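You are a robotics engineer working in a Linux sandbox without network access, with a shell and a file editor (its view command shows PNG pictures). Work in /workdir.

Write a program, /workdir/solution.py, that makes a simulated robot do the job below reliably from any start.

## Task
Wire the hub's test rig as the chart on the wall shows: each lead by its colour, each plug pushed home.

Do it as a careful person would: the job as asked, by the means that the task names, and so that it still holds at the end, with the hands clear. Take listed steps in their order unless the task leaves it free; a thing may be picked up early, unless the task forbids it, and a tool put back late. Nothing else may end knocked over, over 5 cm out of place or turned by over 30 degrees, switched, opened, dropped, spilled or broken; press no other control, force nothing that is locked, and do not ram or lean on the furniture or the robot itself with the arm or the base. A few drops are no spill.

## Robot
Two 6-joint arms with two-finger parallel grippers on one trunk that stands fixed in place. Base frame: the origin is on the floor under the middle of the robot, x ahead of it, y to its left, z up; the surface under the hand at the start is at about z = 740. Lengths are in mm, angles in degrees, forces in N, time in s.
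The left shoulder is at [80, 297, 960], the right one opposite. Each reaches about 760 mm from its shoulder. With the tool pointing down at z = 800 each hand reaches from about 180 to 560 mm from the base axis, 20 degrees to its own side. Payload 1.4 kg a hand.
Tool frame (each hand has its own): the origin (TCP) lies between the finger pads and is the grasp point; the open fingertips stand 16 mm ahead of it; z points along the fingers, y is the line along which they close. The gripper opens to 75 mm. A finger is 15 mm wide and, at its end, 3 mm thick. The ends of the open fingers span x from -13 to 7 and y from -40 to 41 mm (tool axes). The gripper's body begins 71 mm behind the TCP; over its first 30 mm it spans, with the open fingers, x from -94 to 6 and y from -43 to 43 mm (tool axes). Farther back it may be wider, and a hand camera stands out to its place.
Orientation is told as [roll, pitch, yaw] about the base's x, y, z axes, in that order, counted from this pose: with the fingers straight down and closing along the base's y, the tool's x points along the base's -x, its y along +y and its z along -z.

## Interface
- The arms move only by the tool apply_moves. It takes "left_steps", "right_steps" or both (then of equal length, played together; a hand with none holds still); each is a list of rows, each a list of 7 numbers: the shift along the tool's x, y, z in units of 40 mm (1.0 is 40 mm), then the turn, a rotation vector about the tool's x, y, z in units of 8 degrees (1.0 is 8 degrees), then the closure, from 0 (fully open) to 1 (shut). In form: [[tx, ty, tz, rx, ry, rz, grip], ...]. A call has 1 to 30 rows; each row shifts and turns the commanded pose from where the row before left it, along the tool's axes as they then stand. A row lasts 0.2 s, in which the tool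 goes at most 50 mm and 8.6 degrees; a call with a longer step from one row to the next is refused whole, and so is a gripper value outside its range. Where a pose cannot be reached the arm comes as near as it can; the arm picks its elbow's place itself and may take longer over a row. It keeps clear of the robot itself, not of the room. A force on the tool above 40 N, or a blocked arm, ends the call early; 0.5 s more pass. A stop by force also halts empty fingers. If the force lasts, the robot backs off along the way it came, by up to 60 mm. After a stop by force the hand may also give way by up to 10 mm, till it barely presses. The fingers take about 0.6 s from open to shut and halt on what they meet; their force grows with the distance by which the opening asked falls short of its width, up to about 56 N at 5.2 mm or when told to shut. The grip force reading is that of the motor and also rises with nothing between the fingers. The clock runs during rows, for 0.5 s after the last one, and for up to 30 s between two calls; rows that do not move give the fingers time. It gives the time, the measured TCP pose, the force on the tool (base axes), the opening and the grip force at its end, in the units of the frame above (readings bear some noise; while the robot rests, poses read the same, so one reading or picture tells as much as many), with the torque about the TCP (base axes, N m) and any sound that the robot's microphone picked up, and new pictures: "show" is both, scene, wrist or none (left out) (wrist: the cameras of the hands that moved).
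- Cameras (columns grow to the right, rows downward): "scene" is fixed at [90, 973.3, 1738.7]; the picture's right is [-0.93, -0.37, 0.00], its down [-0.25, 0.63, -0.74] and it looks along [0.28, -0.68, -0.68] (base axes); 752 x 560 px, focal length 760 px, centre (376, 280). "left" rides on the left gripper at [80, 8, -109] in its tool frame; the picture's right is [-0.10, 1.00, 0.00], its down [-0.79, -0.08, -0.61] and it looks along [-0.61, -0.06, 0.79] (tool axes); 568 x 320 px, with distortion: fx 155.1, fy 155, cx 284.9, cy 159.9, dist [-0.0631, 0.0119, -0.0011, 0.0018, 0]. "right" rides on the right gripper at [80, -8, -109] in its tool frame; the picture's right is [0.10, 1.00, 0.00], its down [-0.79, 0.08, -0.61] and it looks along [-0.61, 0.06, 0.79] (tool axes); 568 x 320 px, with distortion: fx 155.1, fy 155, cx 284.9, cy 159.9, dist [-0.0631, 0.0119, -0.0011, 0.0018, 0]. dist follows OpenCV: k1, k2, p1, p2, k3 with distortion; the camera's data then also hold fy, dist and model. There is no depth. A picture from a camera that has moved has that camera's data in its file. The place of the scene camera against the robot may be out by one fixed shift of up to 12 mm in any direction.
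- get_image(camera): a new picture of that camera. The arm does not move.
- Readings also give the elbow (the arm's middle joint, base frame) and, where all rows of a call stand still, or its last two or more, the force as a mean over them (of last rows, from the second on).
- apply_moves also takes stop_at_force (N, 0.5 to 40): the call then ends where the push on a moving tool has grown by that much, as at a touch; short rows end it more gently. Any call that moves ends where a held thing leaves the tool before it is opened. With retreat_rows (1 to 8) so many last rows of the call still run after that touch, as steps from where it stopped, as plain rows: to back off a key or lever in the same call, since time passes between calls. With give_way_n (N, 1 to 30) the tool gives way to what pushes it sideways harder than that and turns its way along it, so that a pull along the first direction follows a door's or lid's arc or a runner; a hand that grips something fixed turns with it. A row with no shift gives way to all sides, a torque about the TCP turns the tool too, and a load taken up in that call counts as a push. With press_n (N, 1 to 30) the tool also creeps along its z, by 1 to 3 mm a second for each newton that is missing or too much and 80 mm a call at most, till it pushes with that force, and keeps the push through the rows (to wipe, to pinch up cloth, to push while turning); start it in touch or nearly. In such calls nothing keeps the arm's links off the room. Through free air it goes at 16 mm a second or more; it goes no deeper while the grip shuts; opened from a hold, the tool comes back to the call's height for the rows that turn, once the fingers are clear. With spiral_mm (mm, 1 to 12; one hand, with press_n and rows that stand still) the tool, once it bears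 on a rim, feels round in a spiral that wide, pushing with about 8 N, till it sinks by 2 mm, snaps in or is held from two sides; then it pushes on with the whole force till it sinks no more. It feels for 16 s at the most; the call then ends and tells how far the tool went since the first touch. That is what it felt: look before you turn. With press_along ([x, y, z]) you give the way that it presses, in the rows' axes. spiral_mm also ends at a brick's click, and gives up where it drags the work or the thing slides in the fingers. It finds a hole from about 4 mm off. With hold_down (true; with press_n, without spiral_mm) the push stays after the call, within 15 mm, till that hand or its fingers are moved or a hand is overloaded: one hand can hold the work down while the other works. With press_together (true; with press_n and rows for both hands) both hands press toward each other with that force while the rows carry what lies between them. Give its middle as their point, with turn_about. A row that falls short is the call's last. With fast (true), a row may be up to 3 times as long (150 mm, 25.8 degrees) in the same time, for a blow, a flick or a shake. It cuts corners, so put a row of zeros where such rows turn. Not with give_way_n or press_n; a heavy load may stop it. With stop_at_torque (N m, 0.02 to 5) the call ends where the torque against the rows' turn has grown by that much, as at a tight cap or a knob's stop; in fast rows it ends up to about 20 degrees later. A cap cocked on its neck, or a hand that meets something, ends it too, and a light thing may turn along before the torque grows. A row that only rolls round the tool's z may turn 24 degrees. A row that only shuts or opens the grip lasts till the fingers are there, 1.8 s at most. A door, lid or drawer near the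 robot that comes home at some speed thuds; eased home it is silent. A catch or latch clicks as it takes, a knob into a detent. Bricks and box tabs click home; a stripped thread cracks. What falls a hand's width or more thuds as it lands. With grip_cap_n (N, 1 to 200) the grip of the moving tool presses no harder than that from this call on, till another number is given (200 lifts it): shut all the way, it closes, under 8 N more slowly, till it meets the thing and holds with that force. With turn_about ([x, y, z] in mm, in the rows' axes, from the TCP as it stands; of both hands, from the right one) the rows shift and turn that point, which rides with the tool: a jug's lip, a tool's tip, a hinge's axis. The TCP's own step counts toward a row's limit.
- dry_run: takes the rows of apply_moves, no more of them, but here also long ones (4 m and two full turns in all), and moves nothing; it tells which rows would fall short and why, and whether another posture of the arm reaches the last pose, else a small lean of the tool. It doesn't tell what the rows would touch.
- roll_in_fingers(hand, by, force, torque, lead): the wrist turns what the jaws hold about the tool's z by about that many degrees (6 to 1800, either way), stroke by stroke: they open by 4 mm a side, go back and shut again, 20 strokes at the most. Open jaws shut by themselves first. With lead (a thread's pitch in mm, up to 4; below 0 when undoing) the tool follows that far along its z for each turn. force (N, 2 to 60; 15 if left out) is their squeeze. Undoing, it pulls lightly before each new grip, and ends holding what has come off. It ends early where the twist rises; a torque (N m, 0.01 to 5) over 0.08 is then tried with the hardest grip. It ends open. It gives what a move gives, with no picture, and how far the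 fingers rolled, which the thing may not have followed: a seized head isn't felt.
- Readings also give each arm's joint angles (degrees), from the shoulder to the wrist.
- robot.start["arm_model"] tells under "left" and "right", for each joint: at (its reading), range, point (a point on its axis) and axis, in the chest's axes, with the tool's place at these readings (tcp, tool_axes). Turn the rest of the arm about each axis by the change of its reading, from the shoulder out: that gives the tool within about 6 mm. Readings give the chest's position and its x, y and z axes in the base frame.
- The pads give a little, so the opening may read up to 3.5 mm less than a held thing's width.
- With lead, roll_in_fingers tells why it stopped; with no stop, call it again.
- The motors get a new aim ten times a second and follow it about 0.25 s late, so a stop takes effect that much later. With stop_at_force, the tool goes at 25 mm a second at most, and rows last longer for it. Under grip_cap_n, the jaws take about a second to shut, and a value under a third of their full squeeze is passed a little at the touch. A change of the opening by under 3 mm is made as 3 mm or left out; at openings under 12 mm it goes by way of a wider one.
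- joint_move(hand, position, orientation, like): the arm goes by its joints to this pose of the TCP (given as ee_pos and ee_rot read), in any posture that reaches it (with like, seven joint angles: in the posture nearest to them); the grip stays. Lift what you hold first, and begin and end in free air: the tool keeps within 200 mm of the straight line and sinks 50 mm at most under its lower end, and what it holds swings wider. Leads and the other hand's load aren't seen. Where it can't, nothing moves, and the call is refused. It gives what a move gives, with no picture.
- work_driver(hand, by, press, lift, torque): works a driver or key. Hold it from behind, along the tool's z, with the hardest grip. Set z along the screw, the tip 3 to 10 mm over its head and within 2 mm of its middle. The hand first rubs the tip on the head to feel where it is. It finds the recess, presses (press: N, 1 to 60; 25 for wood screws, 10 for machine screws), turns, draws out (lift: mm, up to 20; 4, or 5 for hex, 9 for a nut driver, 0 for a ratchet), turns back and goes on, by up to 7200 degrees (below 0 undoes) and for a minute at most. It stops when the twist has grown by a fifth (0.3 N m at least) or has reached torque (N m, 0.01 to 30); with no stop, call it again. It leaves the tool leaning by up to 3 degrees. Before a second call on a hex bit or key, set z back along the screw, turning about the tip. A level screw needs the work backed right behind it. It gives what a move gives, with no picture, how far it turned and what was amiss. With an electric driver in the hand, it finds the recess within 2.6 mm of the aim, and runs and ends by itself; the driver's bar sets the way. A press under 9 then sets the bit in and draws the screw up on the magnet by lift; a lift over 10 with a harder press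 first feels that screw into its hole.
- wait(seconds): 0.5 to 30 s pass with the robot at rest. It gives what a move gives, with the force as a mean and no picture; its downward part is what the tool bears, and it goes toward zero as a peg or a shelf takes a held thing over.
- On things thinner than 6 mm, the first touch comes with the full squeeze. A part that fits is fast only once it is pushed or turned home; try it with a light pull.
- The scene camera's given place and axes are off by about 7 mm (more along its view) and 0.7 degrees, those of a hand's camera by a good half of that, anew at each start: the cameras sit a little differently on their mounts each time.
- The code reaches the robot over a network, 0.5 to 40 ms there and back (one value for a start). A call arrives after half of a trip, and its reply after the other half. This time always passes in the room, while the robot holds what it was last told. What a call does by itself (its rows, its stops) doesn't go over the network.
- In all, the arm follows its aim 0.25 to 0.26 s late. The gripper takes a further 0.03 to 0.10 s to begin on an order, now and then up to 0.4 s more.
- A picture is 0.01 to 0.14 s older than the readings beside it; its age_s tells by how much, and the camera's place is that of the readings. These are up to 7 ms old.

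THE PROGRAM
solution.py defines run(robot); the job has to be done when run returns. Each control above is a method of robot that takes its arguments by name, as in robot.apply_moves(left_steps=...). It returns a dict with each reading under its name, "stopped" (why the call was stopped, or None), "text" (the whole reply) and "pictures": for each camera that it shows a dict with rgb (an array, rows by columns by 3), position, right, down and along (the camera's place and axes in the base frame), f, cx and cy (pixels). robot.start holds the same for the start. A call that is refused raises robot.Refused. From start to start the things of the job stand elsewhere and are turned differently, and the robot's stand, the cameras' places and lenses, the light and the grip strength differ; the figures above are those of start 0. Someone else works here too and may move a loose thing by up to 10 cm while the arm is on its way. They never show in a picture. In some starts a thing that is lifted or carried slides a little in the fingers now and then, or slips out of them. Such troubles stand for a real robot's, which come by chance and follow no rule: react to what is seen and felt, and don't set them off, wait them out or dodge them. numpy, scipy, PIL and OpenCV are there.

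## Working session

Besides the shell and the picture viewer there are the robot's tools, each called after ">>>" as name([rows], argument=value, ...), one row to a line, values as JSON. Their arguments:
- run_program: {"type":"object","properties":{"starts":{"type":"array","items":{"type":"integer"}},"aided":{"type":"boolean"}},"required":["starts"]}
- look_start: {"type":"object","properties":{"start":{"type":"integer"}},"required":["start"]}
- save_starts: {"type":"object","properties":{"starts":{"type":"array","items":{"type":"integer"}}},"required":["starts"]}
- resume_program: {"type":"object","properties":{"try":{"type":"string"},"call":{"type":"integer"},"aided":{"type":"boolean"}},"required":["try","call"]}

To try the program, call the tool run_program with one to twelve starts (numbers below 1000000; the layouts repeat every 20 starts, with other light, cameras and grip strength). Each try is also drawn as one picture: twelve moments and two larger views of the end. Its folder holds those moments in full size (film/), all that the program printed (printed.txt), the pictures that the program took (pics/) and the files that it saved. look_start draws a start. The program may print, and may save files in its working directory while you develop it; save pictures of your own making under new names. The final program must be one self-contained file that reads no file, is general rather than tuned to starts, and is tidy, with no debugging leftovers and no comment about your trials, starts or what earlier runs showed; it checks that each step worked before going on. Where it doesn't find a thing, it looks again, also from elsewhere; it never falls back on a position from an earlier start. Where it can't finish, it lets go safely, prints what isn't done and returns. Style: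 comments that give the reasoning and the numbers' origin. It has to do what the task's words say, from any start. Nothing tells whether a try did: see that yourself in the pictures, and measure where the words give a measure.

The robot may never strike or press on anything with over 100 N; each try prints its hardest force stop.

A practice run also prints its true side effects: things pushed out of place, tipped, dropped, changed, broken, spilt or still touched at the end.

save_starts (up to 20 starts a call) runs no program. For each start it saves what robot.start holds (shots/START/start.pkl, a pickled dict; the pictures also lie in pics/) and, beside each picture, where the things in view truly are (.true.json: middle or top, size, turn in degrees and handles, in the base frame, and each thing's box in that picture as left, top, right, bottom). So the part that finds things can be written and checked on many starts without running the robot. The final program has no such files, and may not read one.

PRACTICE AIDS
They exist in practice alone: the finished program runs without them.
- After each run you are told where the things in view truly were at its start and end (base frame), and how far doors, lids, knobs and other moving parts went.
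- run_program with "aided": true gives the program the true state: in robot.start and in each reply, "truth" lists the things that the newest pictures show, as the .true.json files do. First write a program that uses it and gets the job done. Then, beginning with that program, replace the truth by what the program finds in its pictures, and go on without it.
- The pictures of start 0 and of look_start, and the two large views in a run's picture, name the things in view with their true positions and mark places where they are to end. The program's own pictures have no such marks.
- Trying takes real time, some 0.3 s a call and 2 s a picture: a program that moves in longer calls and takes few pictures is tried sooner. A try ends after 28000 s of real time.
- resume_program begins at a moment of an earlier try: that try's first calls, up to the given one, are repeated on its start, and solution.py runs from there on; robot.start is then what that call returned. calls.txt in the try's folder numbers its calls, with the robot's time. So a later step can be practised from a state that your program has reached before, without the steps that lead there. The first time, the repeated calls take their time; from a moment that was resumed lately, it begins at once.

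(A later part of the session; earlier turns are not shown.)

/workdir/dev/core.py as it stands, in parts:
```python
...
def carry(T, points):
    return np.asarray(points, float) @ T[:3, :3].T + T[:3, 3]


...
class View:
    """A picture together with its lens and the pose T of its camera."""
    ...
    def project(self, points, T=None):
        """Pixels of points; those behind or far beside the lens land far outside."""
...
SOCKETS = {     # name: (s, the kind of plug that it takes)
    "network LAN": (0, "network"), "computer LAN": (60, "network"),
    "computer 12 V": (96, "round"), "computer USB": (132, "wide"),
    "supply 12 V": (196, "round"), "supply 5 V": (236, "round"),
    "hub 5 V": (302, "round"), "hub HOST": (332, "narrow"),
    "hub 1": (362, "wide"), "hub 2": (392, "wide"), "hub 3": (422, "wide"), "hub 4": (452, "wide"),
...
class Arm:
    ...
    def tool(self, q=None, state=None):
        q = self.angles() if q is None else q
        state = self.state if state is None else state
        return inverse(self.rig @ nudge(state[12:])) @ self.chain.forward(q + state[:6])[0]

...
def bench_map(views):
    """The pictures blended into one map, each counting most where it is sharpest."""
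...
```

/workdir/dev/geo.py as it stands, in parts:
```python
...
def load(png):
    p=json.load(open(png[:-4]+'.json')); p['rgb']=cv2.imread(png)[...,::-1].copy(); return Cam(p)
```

```bash
cd /workdir; head -75 runs/015_start1/out.txt | cut -c1-170; for s in 1 3 4 7; do echo == $s; grep -E "TRY|DONE|UNREACH|NOVIEW|halt|LEAD|shut" runs/015_start$s/out.txt | awk '{ if($2=="TRY"){printf "t"} else if($2=="LEAD"){printf "\n%s: ",$3} else if($2=="shut"){printf " [%s]",$3} else if ($2=="halt") {printf " HALT@%s ",$1} else printf " %s ",$2}'; echo; done
```

```text
58 LEAD blue ([-104.59 -661.06   17.67] [ -93.25 -698.39   18.83])
66 PLUG tester D right ((0.99 [-104.42 -660.39   20.  ]) (0.99 [ -92.59 -698.39   20.  ])) ()
70 fit [ -93.4  -698.77   19.79] 8.30
76 down 2 [ 1.49 -1.95  0.92 -0.12 -0.45 -0.15] [-1.1 -1.   5.2]
78 shut 11.10 [-3.25  2.09 -1.09  0.15  0.72  0.25]
80 held [-3.25  0.27 -1.09  0.01  0.72  0.13] free [-3.11  0.05 -0.45  0.02 -1.11  0.09] 11.10
82 TRY tester D narrow 0 0
85 wobble [-0.    0.54 -1.21] [ 0.03  0.2   0.01  0.3  -0.08  0.  ]
86 seen [-0.    2.29 -1.74]
87 wobble [-0.    0.59 -0.31] [ 0.05  0.07 -0.12  0.29 -0.05  0.05]
88 wobble [-0.   -1.07 -0.21] [-0.12  0.03  0.1  -0.1  -0.01 -0.21]
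89 wobble [-0.   -0.71 -0.69] [-0.17  0.16 -0.14 -0.07 -0.22 -0.09]
90 wobble [-0.   -0.36 -0.35] [-0.1   0.15 -0.42  0.52 -0.15 -0.06]
91 seen [-0.   -1.29 -0.23]
92 wobble [-0.   -1.01 -0.37] [-0.15  0.09 -0.04 -0.09 -0.08 -0.09]
93 wobble [-0.   -2.25  0.13] [-0.33  0.03 -0.09 -0.28 -0.16 -0.13]
94 wobble [-0.   -1.76  0.07] [-0.26  0.03 -0.08  0.12 -0.14 -0.18]
95 wobble [-0.   -1.88 -1.05] [-0.25  0.22 -0.08 -0.08 -0.07 -0.1 ]
97 3N [-2.93 -0.34 -1.65  0.11  0.3  -0.03] F [-0.9  0.7  0.5] 11.10 
98 halt right (stopped in row 11 (right hand): the arm was blocked; the commanded pose is now the measured one)
100 10N [-8.06  0.56 -5.17  0.46  1.65  0.03] F [-0.3  0.3  0.1] 11.10 
102 TRY tester D narrow 0 1.20
105 wobble [-0.    0.49 -2.73] [ 0.02  0.43  0.18  0.03 -0.12 -0.11]
106 seen [-0.    0.59 -3.13]
107 wobble [-0.   -0.47  0.12] [-0.06 -0.01  0.    0.28 -0.03 -0.07]
108 wobble [-0.   -0.62 -0.29] [-0.08  0.05  0.05 -0.25  0.02  0.18]
109 wobble [-0.   -0.41  1.21] [-0.1  -0.18 -0.07  0.13 -0.13  0.01]
110 wobble [-0.   -0.57 -0.39] [-0.14  0.1  -0.13  0.21 -0.19 -0.12]
111 wobble [-0.   -0.81  0.35] [-0.12 -0.04 -0.01  0.22 -0.08 -0.11]
112 wobble [-0.   -1.08 -0.27] [-0.14  0.03  0.2  -0.16 -0.04 -0.04]
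113 wobble [-0.   -1.22 -0.65] [-0.2   0.13  0.04 -0.19 -0.11  0.  ]
114 wobble [-0.   -0.65 -0.32] [-0.16  0.05  0.13 -0.09 -0.21 -0.13]
115 seen [-0.   -1.35 -0.16]
117 3N [-2.78 -1.02  0.14  0.16 -0.05  0.06] F [-2.2  0.1  2.3] 11.10 
118 halt right (stopped in row 11 (right hand): the arm was blocked; the commanded pose is now the measured one)
120 10N [-9.39 -0.32 -4.15  0.32  1.53 -0.  ] F [ 1.5  0.  -0.5] 11.10 
122 TRY tester D narrow 0 -1.20
125 wobble [-0.   -0.08 -1.39] [ 0.04  0.24 -0.03  0.26  0.12  0.03]
126 seen [-0.    0.83 -2.33]
127 wobble [-0.    0.82 -1.99] [ 0.04  0.31  0.15 -0.22 -0.17 -0.11]
128 wobble [-0.   -0.03 -0.24] [-0.01  0.04  0.04  0.25 -0.03 -0.08]
129 seen [-0.    0.43 -0.29]
131 3N [-3.14  0.78 -2.59  0.09  0.2   0.1 ] F [ 1.3  0.  -0.6] 11.10 
132 halt right (stopped in row 11 (right hand): the arm was blocked; the commanded pose is now the measured one)
134 10N [-8.43  1.46 -6.59  0.29  1.52  0.13] F [-0.9  0.3  0.3] 11.10 
136 TRY tester D narrow 1.20 0
139 wobble [-0.   -0.07 -1.3 ] [ 0.06  0.2   0.12 -0.03  0.15 -0.06]
140 seen [-0.    1.52 -1.81]
141 wobble [-0.    0.66 -2.  ] [-0.02  0.35 -0.01 -0.05 -0.25 -0.08]
142 wobble [-0.    0.36 -0.65] [-0.01  0.13 -0.09  0.35 -0.13 -0.08]
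143 wobble [-0.   -0.36 -0.25] [-0.07  0.05 -0.02  0.13 -0.06  0.04]
144 seen [-0.   -1.72 -0.11]
145 wobble [-0.   -1.47 -0.6 ] [-0.2   0.13 -0.01  0.03 -0.05 -0.04]
146 wobble [-0.   -1.29  0.1 ] [-0.23  0.01  0.01 -0.05 -0.22 -0.2 ]
147 wobble [-0.   -1.24 -0.14] [-0.15  0.08 -0.22  0.38 -0.01 -0.01]
148 wobble [-0.   -1.26  0.22] [-0.16 -0.01 -0.07  0.22 -0.02 -0.01]
149 wobble [-0.   -2.11 -0.36] [-0.22  0.1  -0.06  0.1   0.08 -0.13]
151 3N [-4.11  1.04 -3.01 -0.07  0.68  0.04] F [-2.4  0.3 -0.2] 11.10 
153 10N [-3.14  0.95 -2.79 -0.1   0.24  0.04] F [-8.82  1.18 -4.22] 11.10 
155 22N [ 3.42  0.57 -1.94 -0.11 -0.89  0.12] F [-4.8  0.4 -4. ] 11.10 snap
157 rest [ 3.36  0.58 -1.94 -0.08 -0.65  0.1 ] F [ 0.1  0.5 -3.2] 11.10 snap
159 DONE tester D
167 PLUG hub 3 right ((0.97 [ -29.92 -688.03  -45.83])) ()
171 fit [ -31.02 -686.75  -46.17] 8.27
177 down 2 [ 5.29 -1.72 15.63  0.24 -1.66 -1.07] [-16.    4.7  14.1]
179 down 5 [ 5.5  -1.68 15.05  0.14 -1.86 -1.23] [-18.3   5.2  16.2]
181 down 8 [ 5.87 -1.74 14.79  0.13 -1.96 -1.23] [-19.4   5.2  18.3]
183 shut 0.00 [-9.84 -2.05 -7.16 -0.05  2.52  0.38]
185 LEAD purple ([ -67.52 -557.84  -14.67] [ -78.19 -595.17  -12.33])
193 PLUG tester B right ((0.99 [ -67.19 -557.17  -12.33]) (0.99 [ -77.52 -596.17  -13.5 ])) ()
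197 fit [ -77.9  -595.89  -13.  ] 7.55
203 down 2 [ 1.02  0.64  0.39  0.24 -0.35  0.19] [-5.5  1.1  7.8]
205 shut 11.10 [-1.32 -0.07 -0.51 -0.06  0.33 -0.02]
207 held [-1.32  0.12 -0.5   0.02  0.33  0.03] free [-1.97  0.03  0.92  0.03  0.17 -0.1 ] 11.10
209 TRY tester B narrow 0 0
== 1

blue:  [11.10]t HALT@98 t HALT@118 t HALT@132 t DONE  [0.00]
purple:  [11.10]t DONE  [4.20]
red:  [11.10]t DONE  [14.70]t DONE 
green:  [14.70]t DONE  [11.10]t HALT@413 t DONE 
white:  [8.40]t DONE  [8.80]ttttttt
grey:  [14.70]t DONE  [11.10]t DONE 
black:  [8.40]t HALT@803  DONE  UNREACHABLE 
orange:  HALT@837  [12.60]t DONE  UNREACHABLE 
== 3

blue:  [11.20]t HALT@98 t DONE  HALT@140  HALT@149  [8.00]
purple:  [11.20]tt HALT@211 tt HALT@247 ttt HALT@294  [14.70]ttt DONE 
red:  [14.70]t DONE  [11.20]t HALT@470 tt HALT@504 ttt HALT@557 t HALT@574 
green:  [14.70]t DONE  [11.20]ttt HALT@698 t HALT@714 ttt DONE 
white:  [8.20]t DONE  HALT@834  [0.00]
grey:  [11.20]t DONE  [14.70]t DONE 
black:  HALT@947  [8.30]t DONE  [8.30]ttttttt
orange:  [12.80]ttt HALT@1206 ttt HALT@1261 t [13.60]
== 4

blue:  [11.20]t DONE  HALT@117  [14.70]t DONE 
purple:  [11.20]t HALT@185 tt DONE  [14.70]t DONE 
red:  [11.20]t HALT@312 t DONE  [14.70]t DONE 
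green:  [14.70]ttttttt [14.70]
white:  HALT@571  [8.40]t DONE  [8.40]ttt DONE 
grey:  HALT@688  [11.20] [14.70]
black:  [8.80]t HALT@758  DONE  [8.80]t DONE 
orange:  [12.90]t HALT@845 tt HALT@877  DONE  UNREACHABLE 
== 7

blue:  [11.20]t DONE  [14.80]t HALT@144  DONE 
purple:  [14.80] [14.80]t HALT@211 t HALT@234 t HALT@255 t HALT@275 t HALT@295 t HALT@319 t HALT@343 
red:  [11.20]t DONE  [14.60]t DONE 
green:  [14.80]t DONE  [11.20]t HALT@522 t DONE 
white:  [8.50]tttt DONE  [8.60]t DONE 
grey:  [11.00] [11.00]t HALT@758 ttt HALT@832 ttt
black:  [8.60]t HALT@952  DONE  [8.30]ttttttt
orange:  [11.00] [11.00]
```

View /workdir/runs/015_start1/film.png

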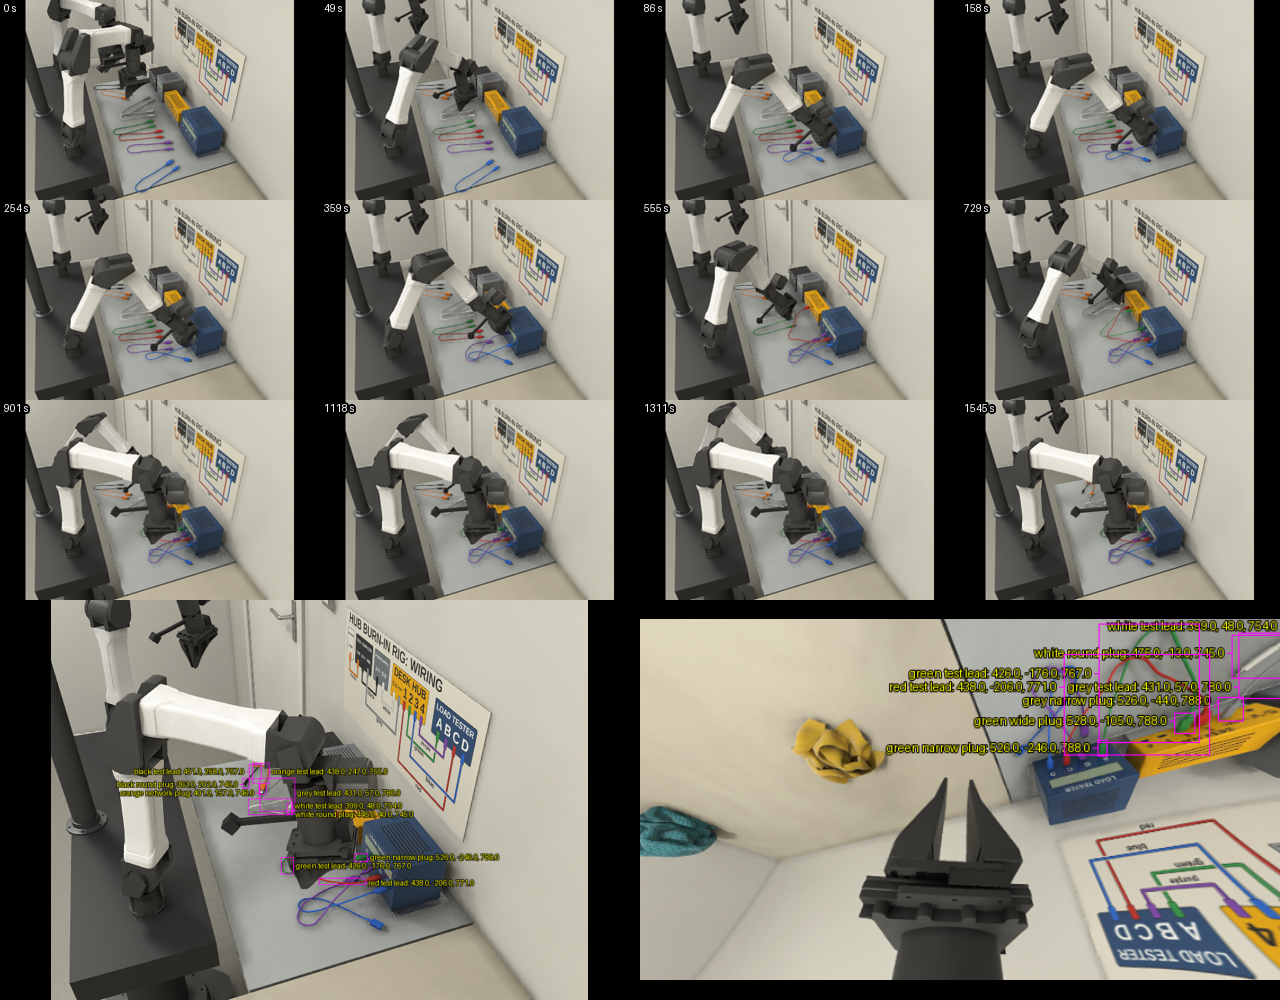

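```bash
cd /workdir; for s in 1 3 4 7; do ls -l --time-style=full-iso runs/015_start$s/{solution.py,out.txt,notes.pkl,calls.txt,film.png} | awk '{print $7,$9}' | cut -c1-8,19-; ls runs/015_start$s/pics/*.png | wc -l; done; python3 - <<'E'
import os,glob,re,numpy as np
for s in (1,3):
    d=f'runs/015_start{s}'
    P=sorted((int(os.path.basename(f).split('_')[0]),os.path.getmtime(f)) for f in glob.glob(d+'/pics/*.png'))
    print([(n,int(t-P[0][1])) for n,t in P[::25]])
E
grep halt runs/015_start*/out.txt | grep -v blocked | cut -c1-260
```

```text
00:00:00 runs/015_start1/calls.txt
00:00:00 runs/015_start1/film.png
12:07:11 runs/015_start1/notes.pkl
12:07:11 runs/015_start1/out.txt
11:08:11 runs/015_start1/solution.py
340
00:00:00 runs/015_start3/calls.txt
00:00:00 runs/015_start3/film.png
13:09:14 runs/015_start3/notes.pkl
13:09:14 runs/015_start3/out.txt
11:08:10 runs/015_start3/solution.py
465
00:00:00 runs/015_start4/calls.txt
00:00:00 runs/015_start4/film.png
12:05:39 runs/015_start4/notes.pkl
12:05:39 runs/015_start4/out.txt
11:08:10 runs/015_start4/solution.py
354
00:00:00 runs/015_start7/calls.txt
00:00:00 runs/015_start7/film.png
12:47:51 runs/015_start7/notes.pkl
12:47:51 runs/015_start7/out.txt
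11:08:09 runs/015_start7/solution.py
454
[(0, 0), (60, 0), (149, 0), (224, 0), (288, 0), (348, 0), (415, 0), (482, 0), (546, 0), (632, 0), (713, 0), (779, 0), (844, 0), (905, 0)]
[(0, 0), (60, 0), (143, 0), (208, 0), (301, 0), (372, 0), (450, 0), (509, 0), (599, 0), (678, 0), (746, 0), (825, 0), (892, 0), (954, 0), (1014, 0), (1081, 0), (1163, 0), (1238, 0), (1340, 0)]
runs/015_start1/out.txt:837 halt left (stopped in row 1 (left hand): the force on the tool passed its limit at 40 N (the readings are from after the stop); the commanded pose is now the measured one)
runs/015_start3/out.txt:140 halt right (stopped in row 2 (right hand): the force on the tool passed its limit at 40 N (the readings are from after the stop); the commanded pose is now the measured one)
runs/015_start3/out.txt:149 halt right (stopped in row 1 (right hand): the force on the tool passed its limit at 40 N (the readings are from after the stop); the commanded pose is now the measured one)
runs/015_start3/out.txt:834 halt left (stopped in row 2 (left hand): the force on the tool passed its limit at 40 N (the readings are from after the stop); the commanded pose is now the measured one)
runs/015_start3/out.txt:947 halt left (stopped in row 1 (left hand): the force on the tool passed its limit at 40 N (the readings are from after the stop); the commanded pose is now the measured one)
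runs/015_start4/out.txt:117 halt right (stopped in row 1 (right hand): the force on the tool passed its limit at 40 N (the readings are from after the stop); the commanded pose is now the measured one)
runs/015_start4/out.txt:571 halt left (stopped in row 1 (left hand): the force on the tool passed its limit at 40 N (the readings are from after the stop); the commanded pose is now the measured one)
runs/015_start4/out.txt:688 halt left (stopped in row 1 (left hand): the force on the tool passed its limit at 40 N (the readings are from after the stop); the commanded pose is now the measured one)
runs/015_start7/out.txt:319 halt right (stopped in row 16 (right hand): the force on the tool passed its limit at 40 N (the readings are from after the stop); the commanded pose is now the measured one)
```

```bash
cd /workdir; cat > dev/tries.py <<'E'
import sys,re,glob,numpy as np
np.set_printoptions(precision=1,suppress=True,linewidth=200)
def vec(l,k=0): return np.array([float(x) for x in re.findall(r'\[([^\]]*)\]',l)[k].split()])
for f in sorted(glob.glob(f'/workdir/runs/{sys.argv[1]}_*/out.txt')):
    print(f); row=''
    for l in open(f):
        w=l.split(); t=w[1] if len(w)>1 else ''
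        if t=='held': h=vec(l,0); fr=vec(l,1); hs='\n H x%.1f z%.1f fr %.1f %.1f p%.0f'%(h[0],h[2],fr[0],fr[2],fr[4]); new=True
        if t=='TRY':
            if new: row+=hs+' @'+w[0]+' '+w[2][:4]+w[3][:2]+' '+w[-3][:2]; new=False; n=0
            n+=1
        if t in('3N','10N') and n<=3:
            v=vec(l); row+=(' | %.1f %.1f %.1f'%tuple(v[:3]) if t=='3N' else ' >%.1f'%v[0])
        if t=='DONE': row+=' OK%d'%n
        if t=='rest': row+=' home %.1f %.1f %.1f'%tuple(vec(l)[:3])
    print(row)
E
python3 dev/tries.py 015
```

```text
/workdir/runs/015_start1/out.txt

 H x-3.2 z-1.1 fr -3.1 -0.5 p-1 @82 testD na | -2.9 -0.3 -1.6 >-8.1 | -2.8 -1.0 0.1 >-9.4 | -3.1 0.8 -2.6 >-8.4 home 3.4 0.6 -1.9 OK4
 H x-1.3 z-0.5 fr -2.0 0.9 p0 @209 testB na | -2.7 -0.0 -1.1 >-1.8 home 4.8 0.4 2.2 OK1
 H x-1.3 z-0.2 fr -0.5 0.5 p-1 @273 testC na | -2.9 -0.2 -0.5 >-1.5 home 4.5 0.3 2.1 OK1
 H x0.7 z-0.5 fr 0.3 -0.0 p1 @314 hub1 wi | -1.5 -0.1 -0.4 >-0.1 home 7.9 0.2 1.4 OK1
 H x-1.1 z-0.2 fr -1.5 0.6 p0 @360 hub2 wi | -1.4 0.5 -0.2 >0.5 home 7.6 0.0 0.7 OK1
 H x-1.2 z-0.1 fr -0.8 0.8 p-2 @401 testA na | -3.2 -0.5 -1.4 >-10.1 | -4.8 -0.0 -1.4 >-2.8 home 3.2 0.3 0.9 OK2
 H x-0.2 z-0.2 fr -0.6 -0.0 p1 @462 hub5 ro | -1.4 0.5 0.5 >0.8 home 7.9 0.3 2.9 OK1
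 H x4.7 z0.5 fr 4.3 0.7 p-2 @510 supp5 ro | 4.9 -2.4 5.3 >23.7 | -3.2 -0.8 0.5 >24.1 | 6.2 -4.2 1.9 >24.2
 H x-3.4 z-0.5 fr -3.6 0.6 p0 @690 compUS wi | -1.5 -0.8 -0.3 >0.2 home 7.7 0.2 -0.1 OK1
 H x-3.3 z-0.6 fr -2.1 0.5 p3 @739 hubHO na | -2.7 1.7 -2.1 >-1.5 home 3.8 0.6 -0.6 OK1
 H x-0.8 z-1.0 fr -0.5 -0.2 p0 @785 comp12 ro | -1.7 -0.1 -0.6 >-0.7 home 6.7 -0.0 3.9 OK1
 H x-0.1 z-0.4 fr -1.0 0.6 p1 @845 compLA ne | -1.8 0.1 -0.7 >0.1 home 8.8 0.2 0.4 OK1
/workdir/runs/015_start3/out.txt

 H x-2.1 z-0.7 fr -2.0 0.2 p0 @82 testD na | -2.6 0.3 -0.3 >-8.1 | -3.5 -0.3 -0.8 >-1.8 home 4.7 0.5 2.9 OK2
 H x-12.7 z-3.0 fr -12.0 -2.2 p5 @181 testB na | -2.2 -0.9 -0.6 >-1.9 | -3.7 -0.1 -0.1 >-8.2 | -2.1 0.0 -1.6 >-1.7
 H x-3.2 z-0.7 fr -3.7 0.2 p1 @325 hub4 wi | -1.3 -0.2 1.3 >-1.1 | -1.1 -0.2 1.1 >-1.0 | -1.1 0.5 -0.3 >0.4 home 7.5 0.4 1.0 OK3
 H x-1.8 z-0.3 fr -1.9 1.4 p-0 @408 hub1 wi | -2.3 -0.7 -0.5 >-1.0 home 6.3 0.1 0.5 OK1
 H x-1.1 z-0.1 fr 0.3 0.7 p1 @455 testC na | -4.5 1.3 -1.5 >-9.6 | -3.8 -0.2 -0.1 >-3.8 | -4.5 0.5 -3.0 >-11.3
 H x-2.7 z-0.6 fr -2.6 0.8 p-0 @605 hub2 wi | -1.7 -0.4 -0.4 >0.1 home 7.0 0.1 0.6 OK1
 H x1.9 z0.2 fr 3.9 2.0 p-3 @653 testA na | -2.2 -0.3 -1.3 >-1.6 | -2.3 -1.1 0.3 >-2.3 | -3.0 0.0 -2.1 >-6.6 home 4.5 0.4 0.4 OK7
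 H x0.1 z-0.2 fr -0.5 0.1 p1 @796 hub5 ro | -0.3 0.3 -1.8 >1.6 home 8.5 0.3 1.6 OK1
 H x-2.1 z-0.5 fr -1.5 -0.7 p2 @870 hubHO na | -2.7 -0.0 -1.2 >-1.6 home 4.4 0.3 -0.5 OK1
 H x-1.1 z-0.5 fr -1.1 0.5 p0 @912 compUS wi | -1.6 -0.0 -0.2 >-0.8 home 7.8 -0.1 3.8 OK1
 H x-4.6 z-1.3 fr -3.8 0.8 p1 @959 comp12 ro | -6.5 1.6 -3.5 >-4.3 home 2.8 -0.2 2.1 OK1
 H x-2.2 z0.0 fr -1.8 1.2 p1 @1005 supp12 ro | -9.3 3.0 -5.7 >-9.1 | -9.3 3.3 -4.9 >-9.1 | -9.3 3.8 -6.2 >-9.1
 H x-0.6 z-0.1 fr -3.0 -0.3 p-1 @1155 compLA ne | -2.7 -3.5 -0.5 >-2.5 | -2.8 -3.5 -0.6 >-2.6 | -2.8 -2.0 -3.3 >-11.5
/workdir/runs/015_start4/out.txt

 H x-3.2 z-1.1 fr -2.8 0.1 p-0 @82 testD na | -2.7 -0.3 -0.8 >-1.4 home 4.4 0.6 -0.4 OK1
 H x-0.8 z-0.7 fr 0.9 1.1 p-3 @125 hub3 wi | -1.7 -0.3 -0.5 >0.0 home 7.4 0.1 -0.3 OK1
 H x-2.3 z-1.1 fr -1.4 -0.6 p1 @171 testB na | -2.6 -0.1 -0.8 >-5.5 | -2.0 -0.6 0.8 >-2.0 | -2.3 0.1 -1.4 >-1.3 home 4.4 0.4 -1.0 OK3
 H x-5.8 z-1.0 fr -6.8 0.8 p3 @256 hub4 wi | -1.4 0.7 0.1 >-0.1 home 7.2 -0.1 0.0 OK1
 H x-2.0 z-0.7 fr -1.7 -0.5 p1 @300 testC na | -2.3 -0.2 -0.4 >-6.3 | -3.3 -0.2 -0.3 >-2.4 home 4.8 0.5 0.4 OK2
 H x-3.8 z-0.9 fr -3.4 0.2 p0 @355 hub1 wi | -2.6 0.8 -0.6 >0.0 home 6.8 -0.1 -0.6 OK1
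 H x-1.0 z-0.4 fr -1.8 0.5 p0 @402 hub2 wi | -0.7 2.0 0.0 >-0.6 | -0.7 1.6 1.5 >-0.5 | -0.6 2.3 -0.7 >-0.6
 H x-2.7 z-0.7 fr -4.0 0.4 p1 @579 hub5 ro | -1.0 -0.1 -0.4 >0.3 home 8.3 0.1 0.9 OK1
 H x-1.2 z-0.9 fr -1.8 -0.0 p-0 @628 supp5 ro | -1.2 -0.1 0.1 >-0.7 | -0.4 -1.1 1.9 >-0.2 | -0.4 -0.1 -0.1 >0.7 home 8.5 0.0 0.6 OK3
 H x-2.1 z-1.1 fr -1.8 -0.4 p-1 @739 comp12 ro | -1.6 -0.2 -0.3 >-0.7 home 7.7 -0.2 3.6 OK1
 H x-0.7 z0.0 fr 0.1 -0.6 p-0 @787 supp12 ro | -0.8 -0.1 0.7 >0.4 home 8.2 0.0 3.8 OK1
 H x-1.4 z-0.7 fr -4.8 2.4 p-1 @828 compLA ne | -1.6 0.7 0.3 >-6.5 | -1.7 -0.4 1.0 >-1.4 | -1.1 0.3 0.5 >0.2 home 8.5 0.1 0.5 OK3
/workdir/runs/015_start7/out.txt

 H x-3.0 z-1.0 fr -1.4 -0.8 p1 @82 testD na | -2.4 1.1 -1.1 >-0.9 home 4.7 0.7 1.9 OK1
 H x-5.2 z-1.9 fr -3.1 -1.8 p1 @127 hub3 wi | -2.7 -0.1 -0.7 >-1.9 home 7.2 0.1 4.3 OK1
 H x-1.1 z-0.8 fr -5.2 0.5 p3 @195 hub4 wi | -1.3 -0.0 0.1 >-0.3 | 0.2 0.4 1.1 >0.3 | 10.1 2.5 7.6 >16.8
 H x-1.9 z-0.8 fr -1.9 -0.3 p-0 @374 testC na | -3.3 0.4 -1.5 >-2.0 home 4.8 0.5 3.8 OK1
 H x-4.5 z-1.0 fr -5.9 -0.5 p-0 @419 hub1 wi | -1.4 0.4 -0.4 >-0.3 home 7.3 0.1 1.0 OK1
 H x-2.6 z-0.7 fr -3.2 0.3 p1 @460 hub2 wi | -1.7 -0.5 -0.6 >0.1 home 7.5 -0.0 0.4 OK1
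 H x-2.8 z-0.7 fr -2.0 0.4 p1 @508 testA na | -2.9 -0.6 -1.1 >-7.9 | -4.2 0.1 -0.8 >-2.2 home 4.2 0.5 4.3 OK2
 H x-0.7 z-0.3 fr -1.1 0.4 p2 @568 hub5 ro | -1.4 -0.2 0.6 >-1.1 | -1.8 0.6 1.5 >-1.7 | -1.3 1.6 0.4 >-1.0 home 7.9 0.3 3.6 OK4
 H x-1.8 z-0.7 fr -1.9 -0.5 p1 @669 supp5 ro | -1.1 0.5 0.5 >1.5 home 8.4 0.0 3.2 OK1
 H x-8.4 z-3.8 fr -6.4 -2.6 p4 @739 hubHO na | -2.4 -0.8 -0.1 >-1.7 | 5.6 3.7 6.9 >5.7 | 8.2 5.5 6.0 >8.3
 H x-9.4 z-1.5 fr -8.7 -0.2 p1 @933 comp12 ro | -3.3 0.1 -0.7 >-2.2 home 5.2 0.0 2.4 OK1
 H x1.4 z-0.7 fr 2.0 -0.8 p-1 @981 supp12 ro | -0.8 -0.4 0.2 >2.6 | 0.2 -2.1 3.6 >2.3 | 1.1 -1.6 0.8 >1.2
```

```bash
cd /workdir; ctx(){ echo "-- $1 $2"; grep -B$3 -A$4 "^$2 halt" runs/015_start$1/out.txt | cut -c1-150; }; ctx 1 837 2 3; ctx 3 140 2 4; ctx 3 834 2 4; ctx 3 947 2 3; ctx 4 117 2 2; ctx 4 571 2 2; ctx 4 688 2 2; sed -n '833,845p' runs/015_start1/calls.txt; grep -n "joint_move\|refus" runs/015_start1/calls.txt | head -20; cat runs/015_start1/printed.txt | tail -5; cat runs/015_start3/printed.txt | tail -5
```

```text
-- 1 837
829 PLUG computer LAN left ((0.98 [-169.59 -164.87  -37.67]) (0.95 [-144.92 -132.87  -36.5 ])) ((network (384.00 162.00 746.00) -38.00 90) (network (3
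833 fit [-171.95 -163.72  -37.92] 8.86
837 halt left (stopped in row 1 (left hand): the force on the tool passed its limit at 40 N (the readings are from after the stop); the commanded pose
839 down 2 [ 0.07 -0.68  0.37 -0.09 -0.01  0.05] [0.5 0.7 1.6]
841 shut 12.60 [-0.16  0.37 -0.38  0.   -0.01 -0.09]
843 held [-0.15  0.2  -0.36  0.08 -0.   -0.03] free [-1.04  0.47  0.59  0.12  1.14 -0.15] 12.60
-- 3 140
133 PLUG hub 3 right ((0.96 [ -28.92 -682.37  -44.67])) ()
137 fit [ -29.66 -681.82  -45.27] 8.11
140 halt right (stopped in row 2 (right hand): the force on the tool passed its limit at 40 N (the readings are from after the stop); the commanded po
144 down 2 [ 6.34 -0.85 16.89  0.31 -2.92 -1.52] [-18.6   4.5  12.8]
146 down 5 [ 6.27 -0.65 16.6   0.31 -2.92 -1.52] [-18.1   2.9  15.7]
148 down 8 [ 6.66 -0.97 16.18  0.28 -3.25 -1.9 ] [-19.4   4.   18.5]
149 halt right (stopped in row 1 (right hand): the force on the tool passed its limit at 40 N (the readings are from after the stop); the commanded po
-- 3 834
827 PLUG supply 5 V left ((0.95 [  -8.52 -280.84   -7.67])) ((round (515.00 58.00 745.00) -7.00 90) (round (528.00 35.00 788.00) 0.00 89))
831 fit [ -12.7  -279.37   -3.22] 7.29
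834 halt left (stopped in row 2 (left hand): the force on the tool passed its limit at 40 N (the readings are from after the stop); the commanded pose
838 down 2 [ 5.9   0.73 13.66  0.3  -2.16  1.1 ] [-12.5   4.9   9. ]
840 down 5 [ 6.58  1.09 13.52  0.54 -2.45  1.31] [-10.8   3.2   9.7]
842 down 8 [ 7.12  1.41 13.4   0.71 -2.67  1.46] [-11.6   2.5  10.8]
844 shut 0.00 [-10.17 -14.62 -11.94  -2.51   3.27  -4.55]
-- 3 947
938 PLUG computer 12 V left ((0.99 [-61.36  -1.16   6.5 ]) (0.97 [-57.33 -41.67   4.67])) ((round (464.00 335.00 745.00) 6.00 90) (round (468.00 295.0
942 fit [-63.35  -1.77   5.64] 5.72
947 halt left (stopped in row 1 (left hand): the force on the tool passed its limit at 40 N (the readings are from after the stop); the commanded pose
949 down 2 [-1.33  0.39  0.76 -0.01  0.16 -0.06] [-0.1 -0.9 -0.1]
951 down 5 [-1.18  0.19  0.77 -0.    0.12 -0.08] [-7.4 -0.2  9.7]
953 down 8 [-1.34  0.2   0.76 -0.    0.12 -0.06] [-7.8  0.5 14.5]
-- 4 117
108 PLUG hub 3 right ((0.93 [ -24.86 -563.5    -8.83])) ()
112 fit [ -27.72 -563.09   -8.96] 7.81
117 halt right (stopped in row 1 (right hand): the force on the tool passed its limit at 40 N (the readings are from after the stop); the commanded po
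119 down 2 [ 0.66  1.65  0.72  0.02 -0.13  0.18] [-2.  -0.8  1.2]
121 shut 14.70 [-0.81 -2.13 -0.71 -0.1   0.13 -0.19]
-- 4 571
562 PLUG hub 5 V left ((1.00 [ -99.36 -328.5    -6.5 ]) (1.00 [ -95.5  -288.     -5.83])) ((round (432.00 50.00 745.00) -6.00 90) (round (427.00 11.00
566 fit [ -99.57 -327.8    -5.86] 5.98
571 halt left (stopped in row 1 (left hand): the force on the tool passed its limit at 40 N (the readings are from after the stop); the commanded pose
573 down 2 [ 2.54  1.08  0.65  0.05 -0.46  0.19] [-1.8 -0.4  1.5]
575 shut 8.40 [-2.74 -0.54 -0.72  0.03  0.47 -0.22]
-- 4 688
679 PLUG computer USB left ((0.80 [-234.67   36.   -178.83]) (0.70 [-111.69 -238.5    -6.5 ])) ((wide (428.00 136.00 744.00) -12.00 90) (narrow (418.0
683 fit [-108.77 -241.12   -5.81] 8.75
688 halt left (stopped in row 1 (left hand): the force on the tool passed its limit at 40 N (the readings are from after the stop); the commanded pose
690 down 2 [-0.26 -1.42  0.78  0.16 -0.06 -0.28] [-0.5  0.   0.3]
692 shut 11.20 [ 0.14  1.71 -0.82 -0.1   0.09  0.29]
833 1492.9 s get_image
834 1495.6 s apply_moves
835 1495.7 s get_image
836 1500.5 s apply_moves
837 1501.5 s apply_moves
838 1502.3 s joint_move
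839 1502.3 s get_image
840 1503.8 s apply_moves
841 1503.8 s get_image
842 1504.7 s apply_moves
843 1504.7 s get_image
844 1507.1 s apply_moves
845 1507.1 s get_image
99:99 135.8 s joint_move
119:119 188.4 s joint_move
133:133 212.4 s joint_move
414:414 645.4 s joint_move
804:804 1471.2 s joint_move
838:838 1502.3 s joint_move
11
9
```

```bash
cd /workdir; cat > dev/data.py <<'E'
import sys,pickle,json,glob,os; sys.path.insert(0,'/workdir/dev')
import numpy as np, cv2
import core as C
np.set_printoptions(precision=2,suppress=True,linewidth=190)
def notes(run):
    f=open(f'/workdir/runs/{run}/notes.pkl','rb'); out=[]
    try:
        while True: out.append(pickle.load(f))
    except (EOFError,pickle.UnpicklingError): pass
    return out
def files(run): return sorted((f for f in glob.glob(f'/workdir/runs/{run}/pics/*.png') if 'scene' not in f and int(os.path.basename(f).split('_')[0])>0),key=lambda f:int(os.path.basename(f).split('_')[0]))
def views(run,tags=None,lo=0,hi=1e9):
    N=notes(run); Fs=files(run); out=[]
    for k,f in zip(N,Fs):
        if (tags is None or k['tag'] in tags) and lo<=k['n']<=hi:
            p=json.load(open(f[:-3]+'json')); p['rgb']=cv2.imread(f)[...,::-1]
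            v=C.View(p); v.__dict__.update(k); out.append(v)
    return out
def save(name,rgb): cv2.imwrite('/workdir/dev/'+name+'.png',np.clip(rgb,0,255).astype(np.uint8)[...,::-1])
def crop(v,P,w=84,h=56,sc=3.4,img=None):
    u=v.project(P); return cv2.resize(cv2.getRectSubPix(v.rgb if img is None else img,(w,h),tuple(map(float,u)))[::-1,::-1],None,fx=sc,fy=sc,interpolation=cv2.INTER_CUBIC)
def grid(ims,cols):
    ims=list(ims)
    while len(ims)%cols: ims.append(0*ims[0])
    return np.vstack([np.hstack(ims[i:i+cols]) for i in range(0,len(ims),cols)])
def label(im,t):
    im=np.ascontiguousarray(np.clip(im,0,255).astype(np.uint8)); cv2.putText(im,t,(3,12),0,0.42,(255,255,0),1); return im
E
cat > dev/show.py <<'E'
from data import *
# show.py batch w,h,scale cols start:n start:n-m[:tag] ...   (crops round the fingertips)
w,h,sc=(float(x) for x in sys.argv[2].split(',')); ims=[]
for a in sys.argv[4:]:
    s,n,*t=a.split(':'); run=f'{sys.argv[1]}_start{s}'
    if '-' in n: V=views(run,t[0].split(',') if t else None,*map(int,n.split('-')))
    else: V=views(run,t[0].split(',') if t else None,int(n),int(n)+12)[:1]
    ims+=[label(crop(v,C.carry(v.tool,[0,0,12]),int(w),int(h),sc),f'{s}:{v.n} {v.tag}') for v in V]
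save('a',grid(ims,int(sys.argv[3])))
E
cd dev; python3 -c "
from data import *
r='015_start1'; print(len(notes(r)),len(files(r))); print([k['n'] for k in notes(r)][::30]); print([os.path.basename(f) for f in files(r)][::30])
"; python3 show.py 015 150,100,2 5 1:177 1:245:down 1:505:down 1:508 1:836 3:139 3:145 3:833 3:1000:down 3:1020:3N 4:116 4:570 4:416:3N 4:687 4:694 7:160:down 7:735:down 7:977:down 7:1060:down 7:1100:hover
```

```text
337 337
[4, 68, 163, 233, 302, 379, 452, 534, 634, 713, 789, 859]
['005_left.png', '079_right.png', '194_right.png', '269_right.png', '342_right.png', '424_right.png', '500_right.png', '586_left.png', '691_left.png', '772_left.png', '850_left.png', '921_left.png']
```

View /workdir/dev/a.png

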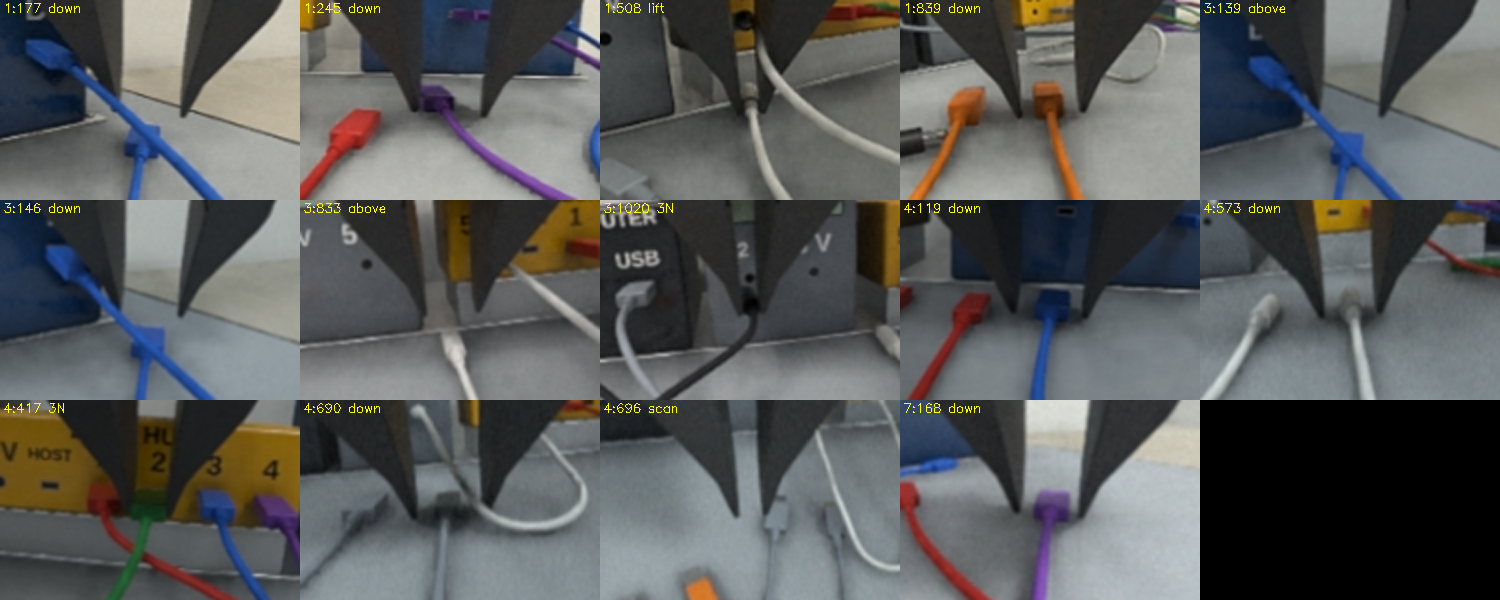

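```bash
cd /workdir/dev; cat > maps.py <<'E'
from data import *
# maps.py batch start... : the bench map of every scan group
def groups(run):
    V=views(run,['scan']); G=[]
    for v in V:
        if G and v.n-G[-1][-1].n<=2: G[-1].append(v)
        else: G.append([v])
    return G
ims=[]
for s in sys.argv[2:]:
    for g in groups(f'{sys.argv[1]}_start{s}')[2:]:
        m,w=C.bench_map(g); im=np.clip(np.exp(m)*140,0,255).astype(np.uint8).copy()
        for n,(at,kind) in C.SOCKETS.items(): cv2.circle(im,(int(62+at),2),3,(255,0,255),-1)
        c=int(np.clip(62-np.mean([v.tool[1,3] for v in g]),210,790-210))
        ims.append(label(cv2.resize(im[:270,c-210:c+210],None,fx=.85,fy=.85),f'{s}:{g[0].n}'))
save('a',grid(ims,4))
E
python3 maps.py 015 1 7
```

```text
(no output)
```

View /workdir/dev/a.png

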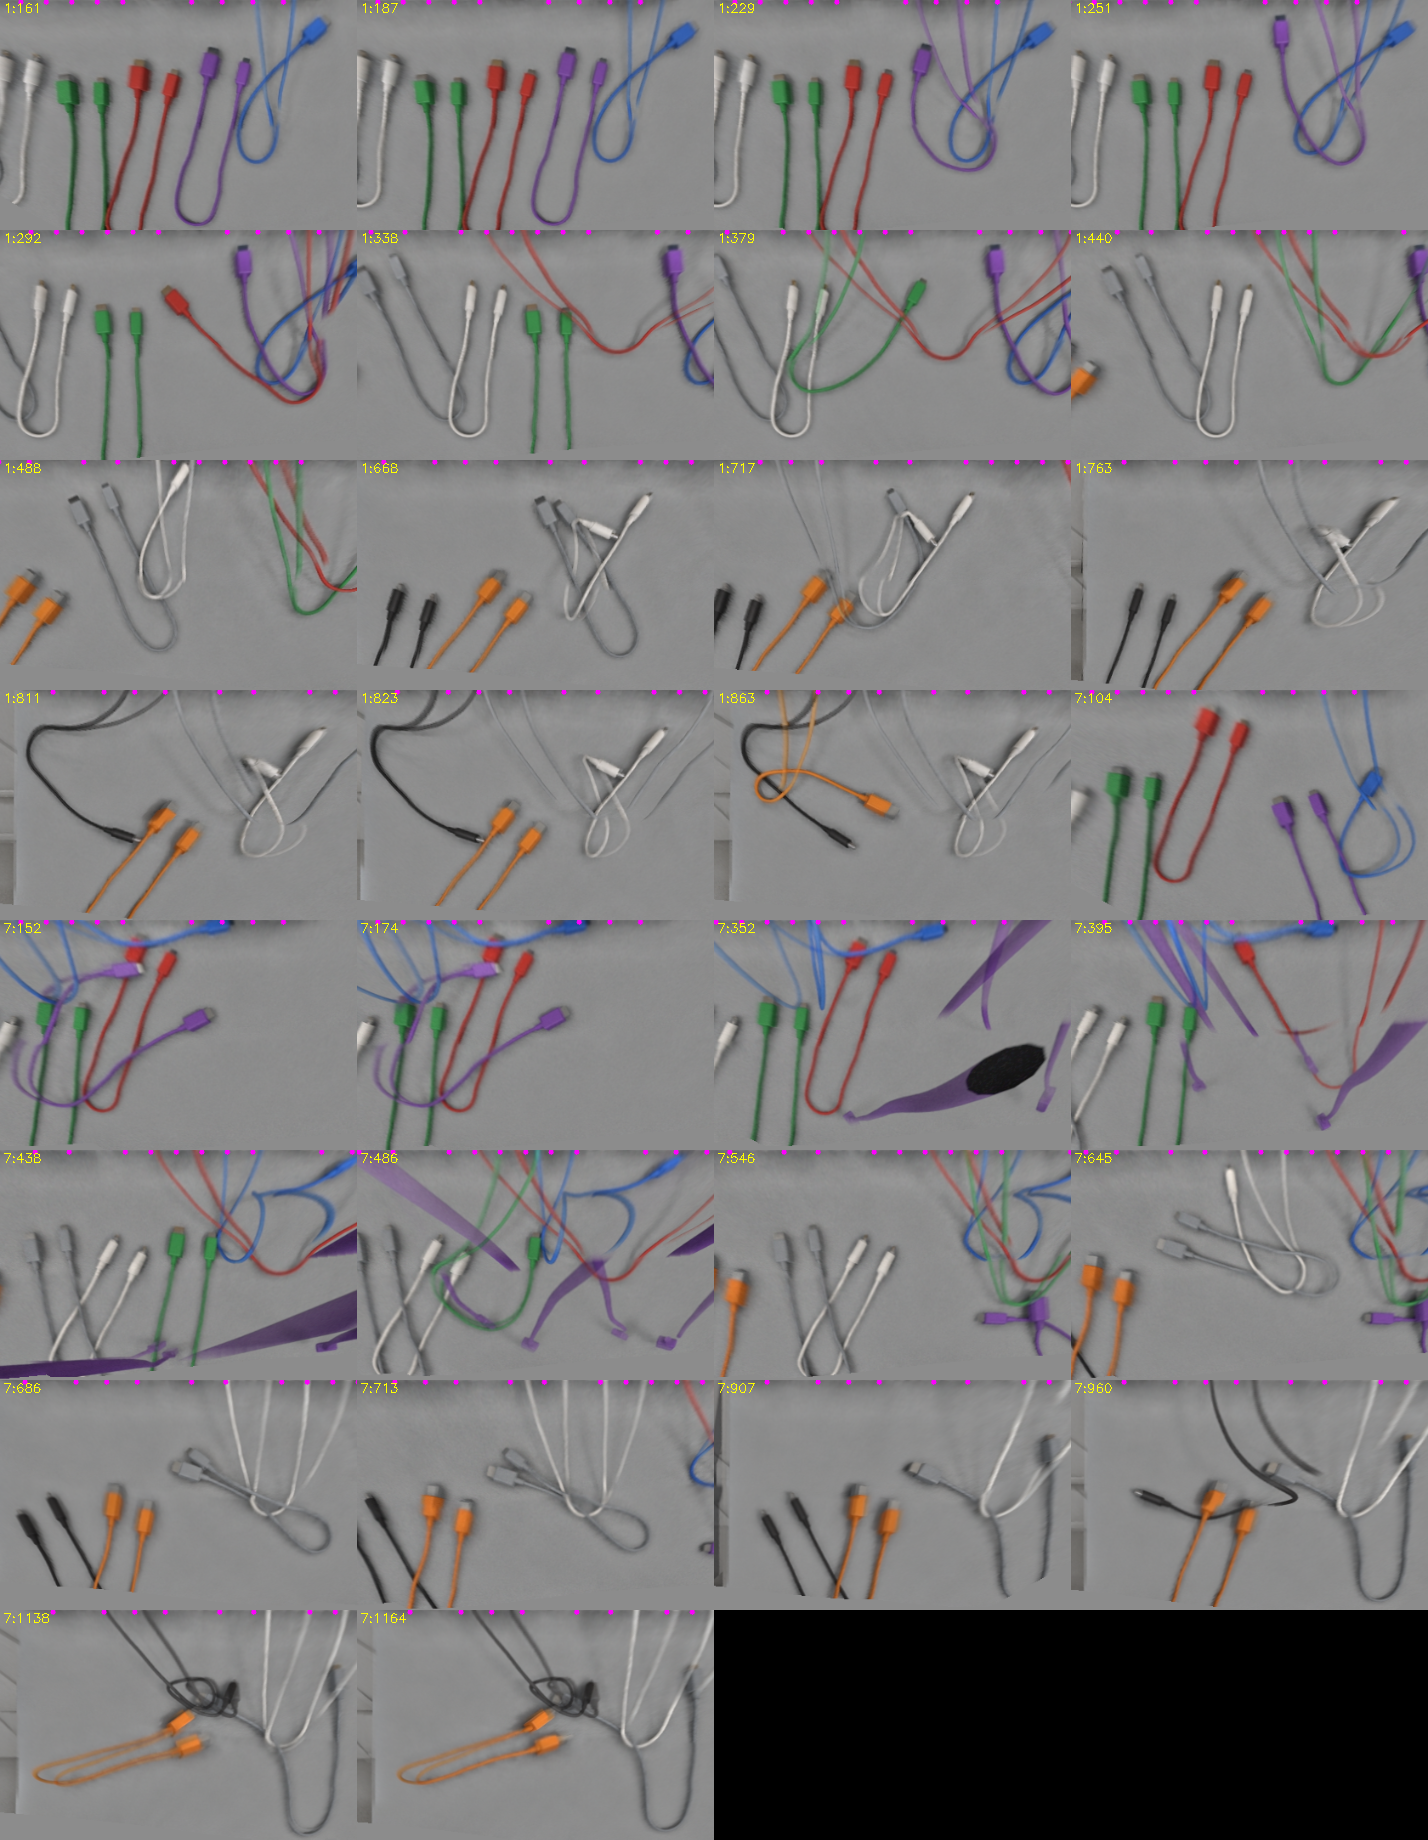

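```bash
cd /workdir/dev; python3 show.py 015 240,150,1.3 6 4:352-356 4:370-375 4:398-406 4:415-419 7:123-146:lift,far,3N,22N 7:190-230:lift,far,3N,22N,28N 7:253-256 7:340-352; grep -A12 "^127 held" ../runs/015_start7/out.txt | grep -v wobble | cut -c1-140; sed -n '/^195 held/,/^260/p' ../runs/015_start7/out.txt | grep -v "wobble\|seen" | cut -c1-140
```

```text
(no output)
```

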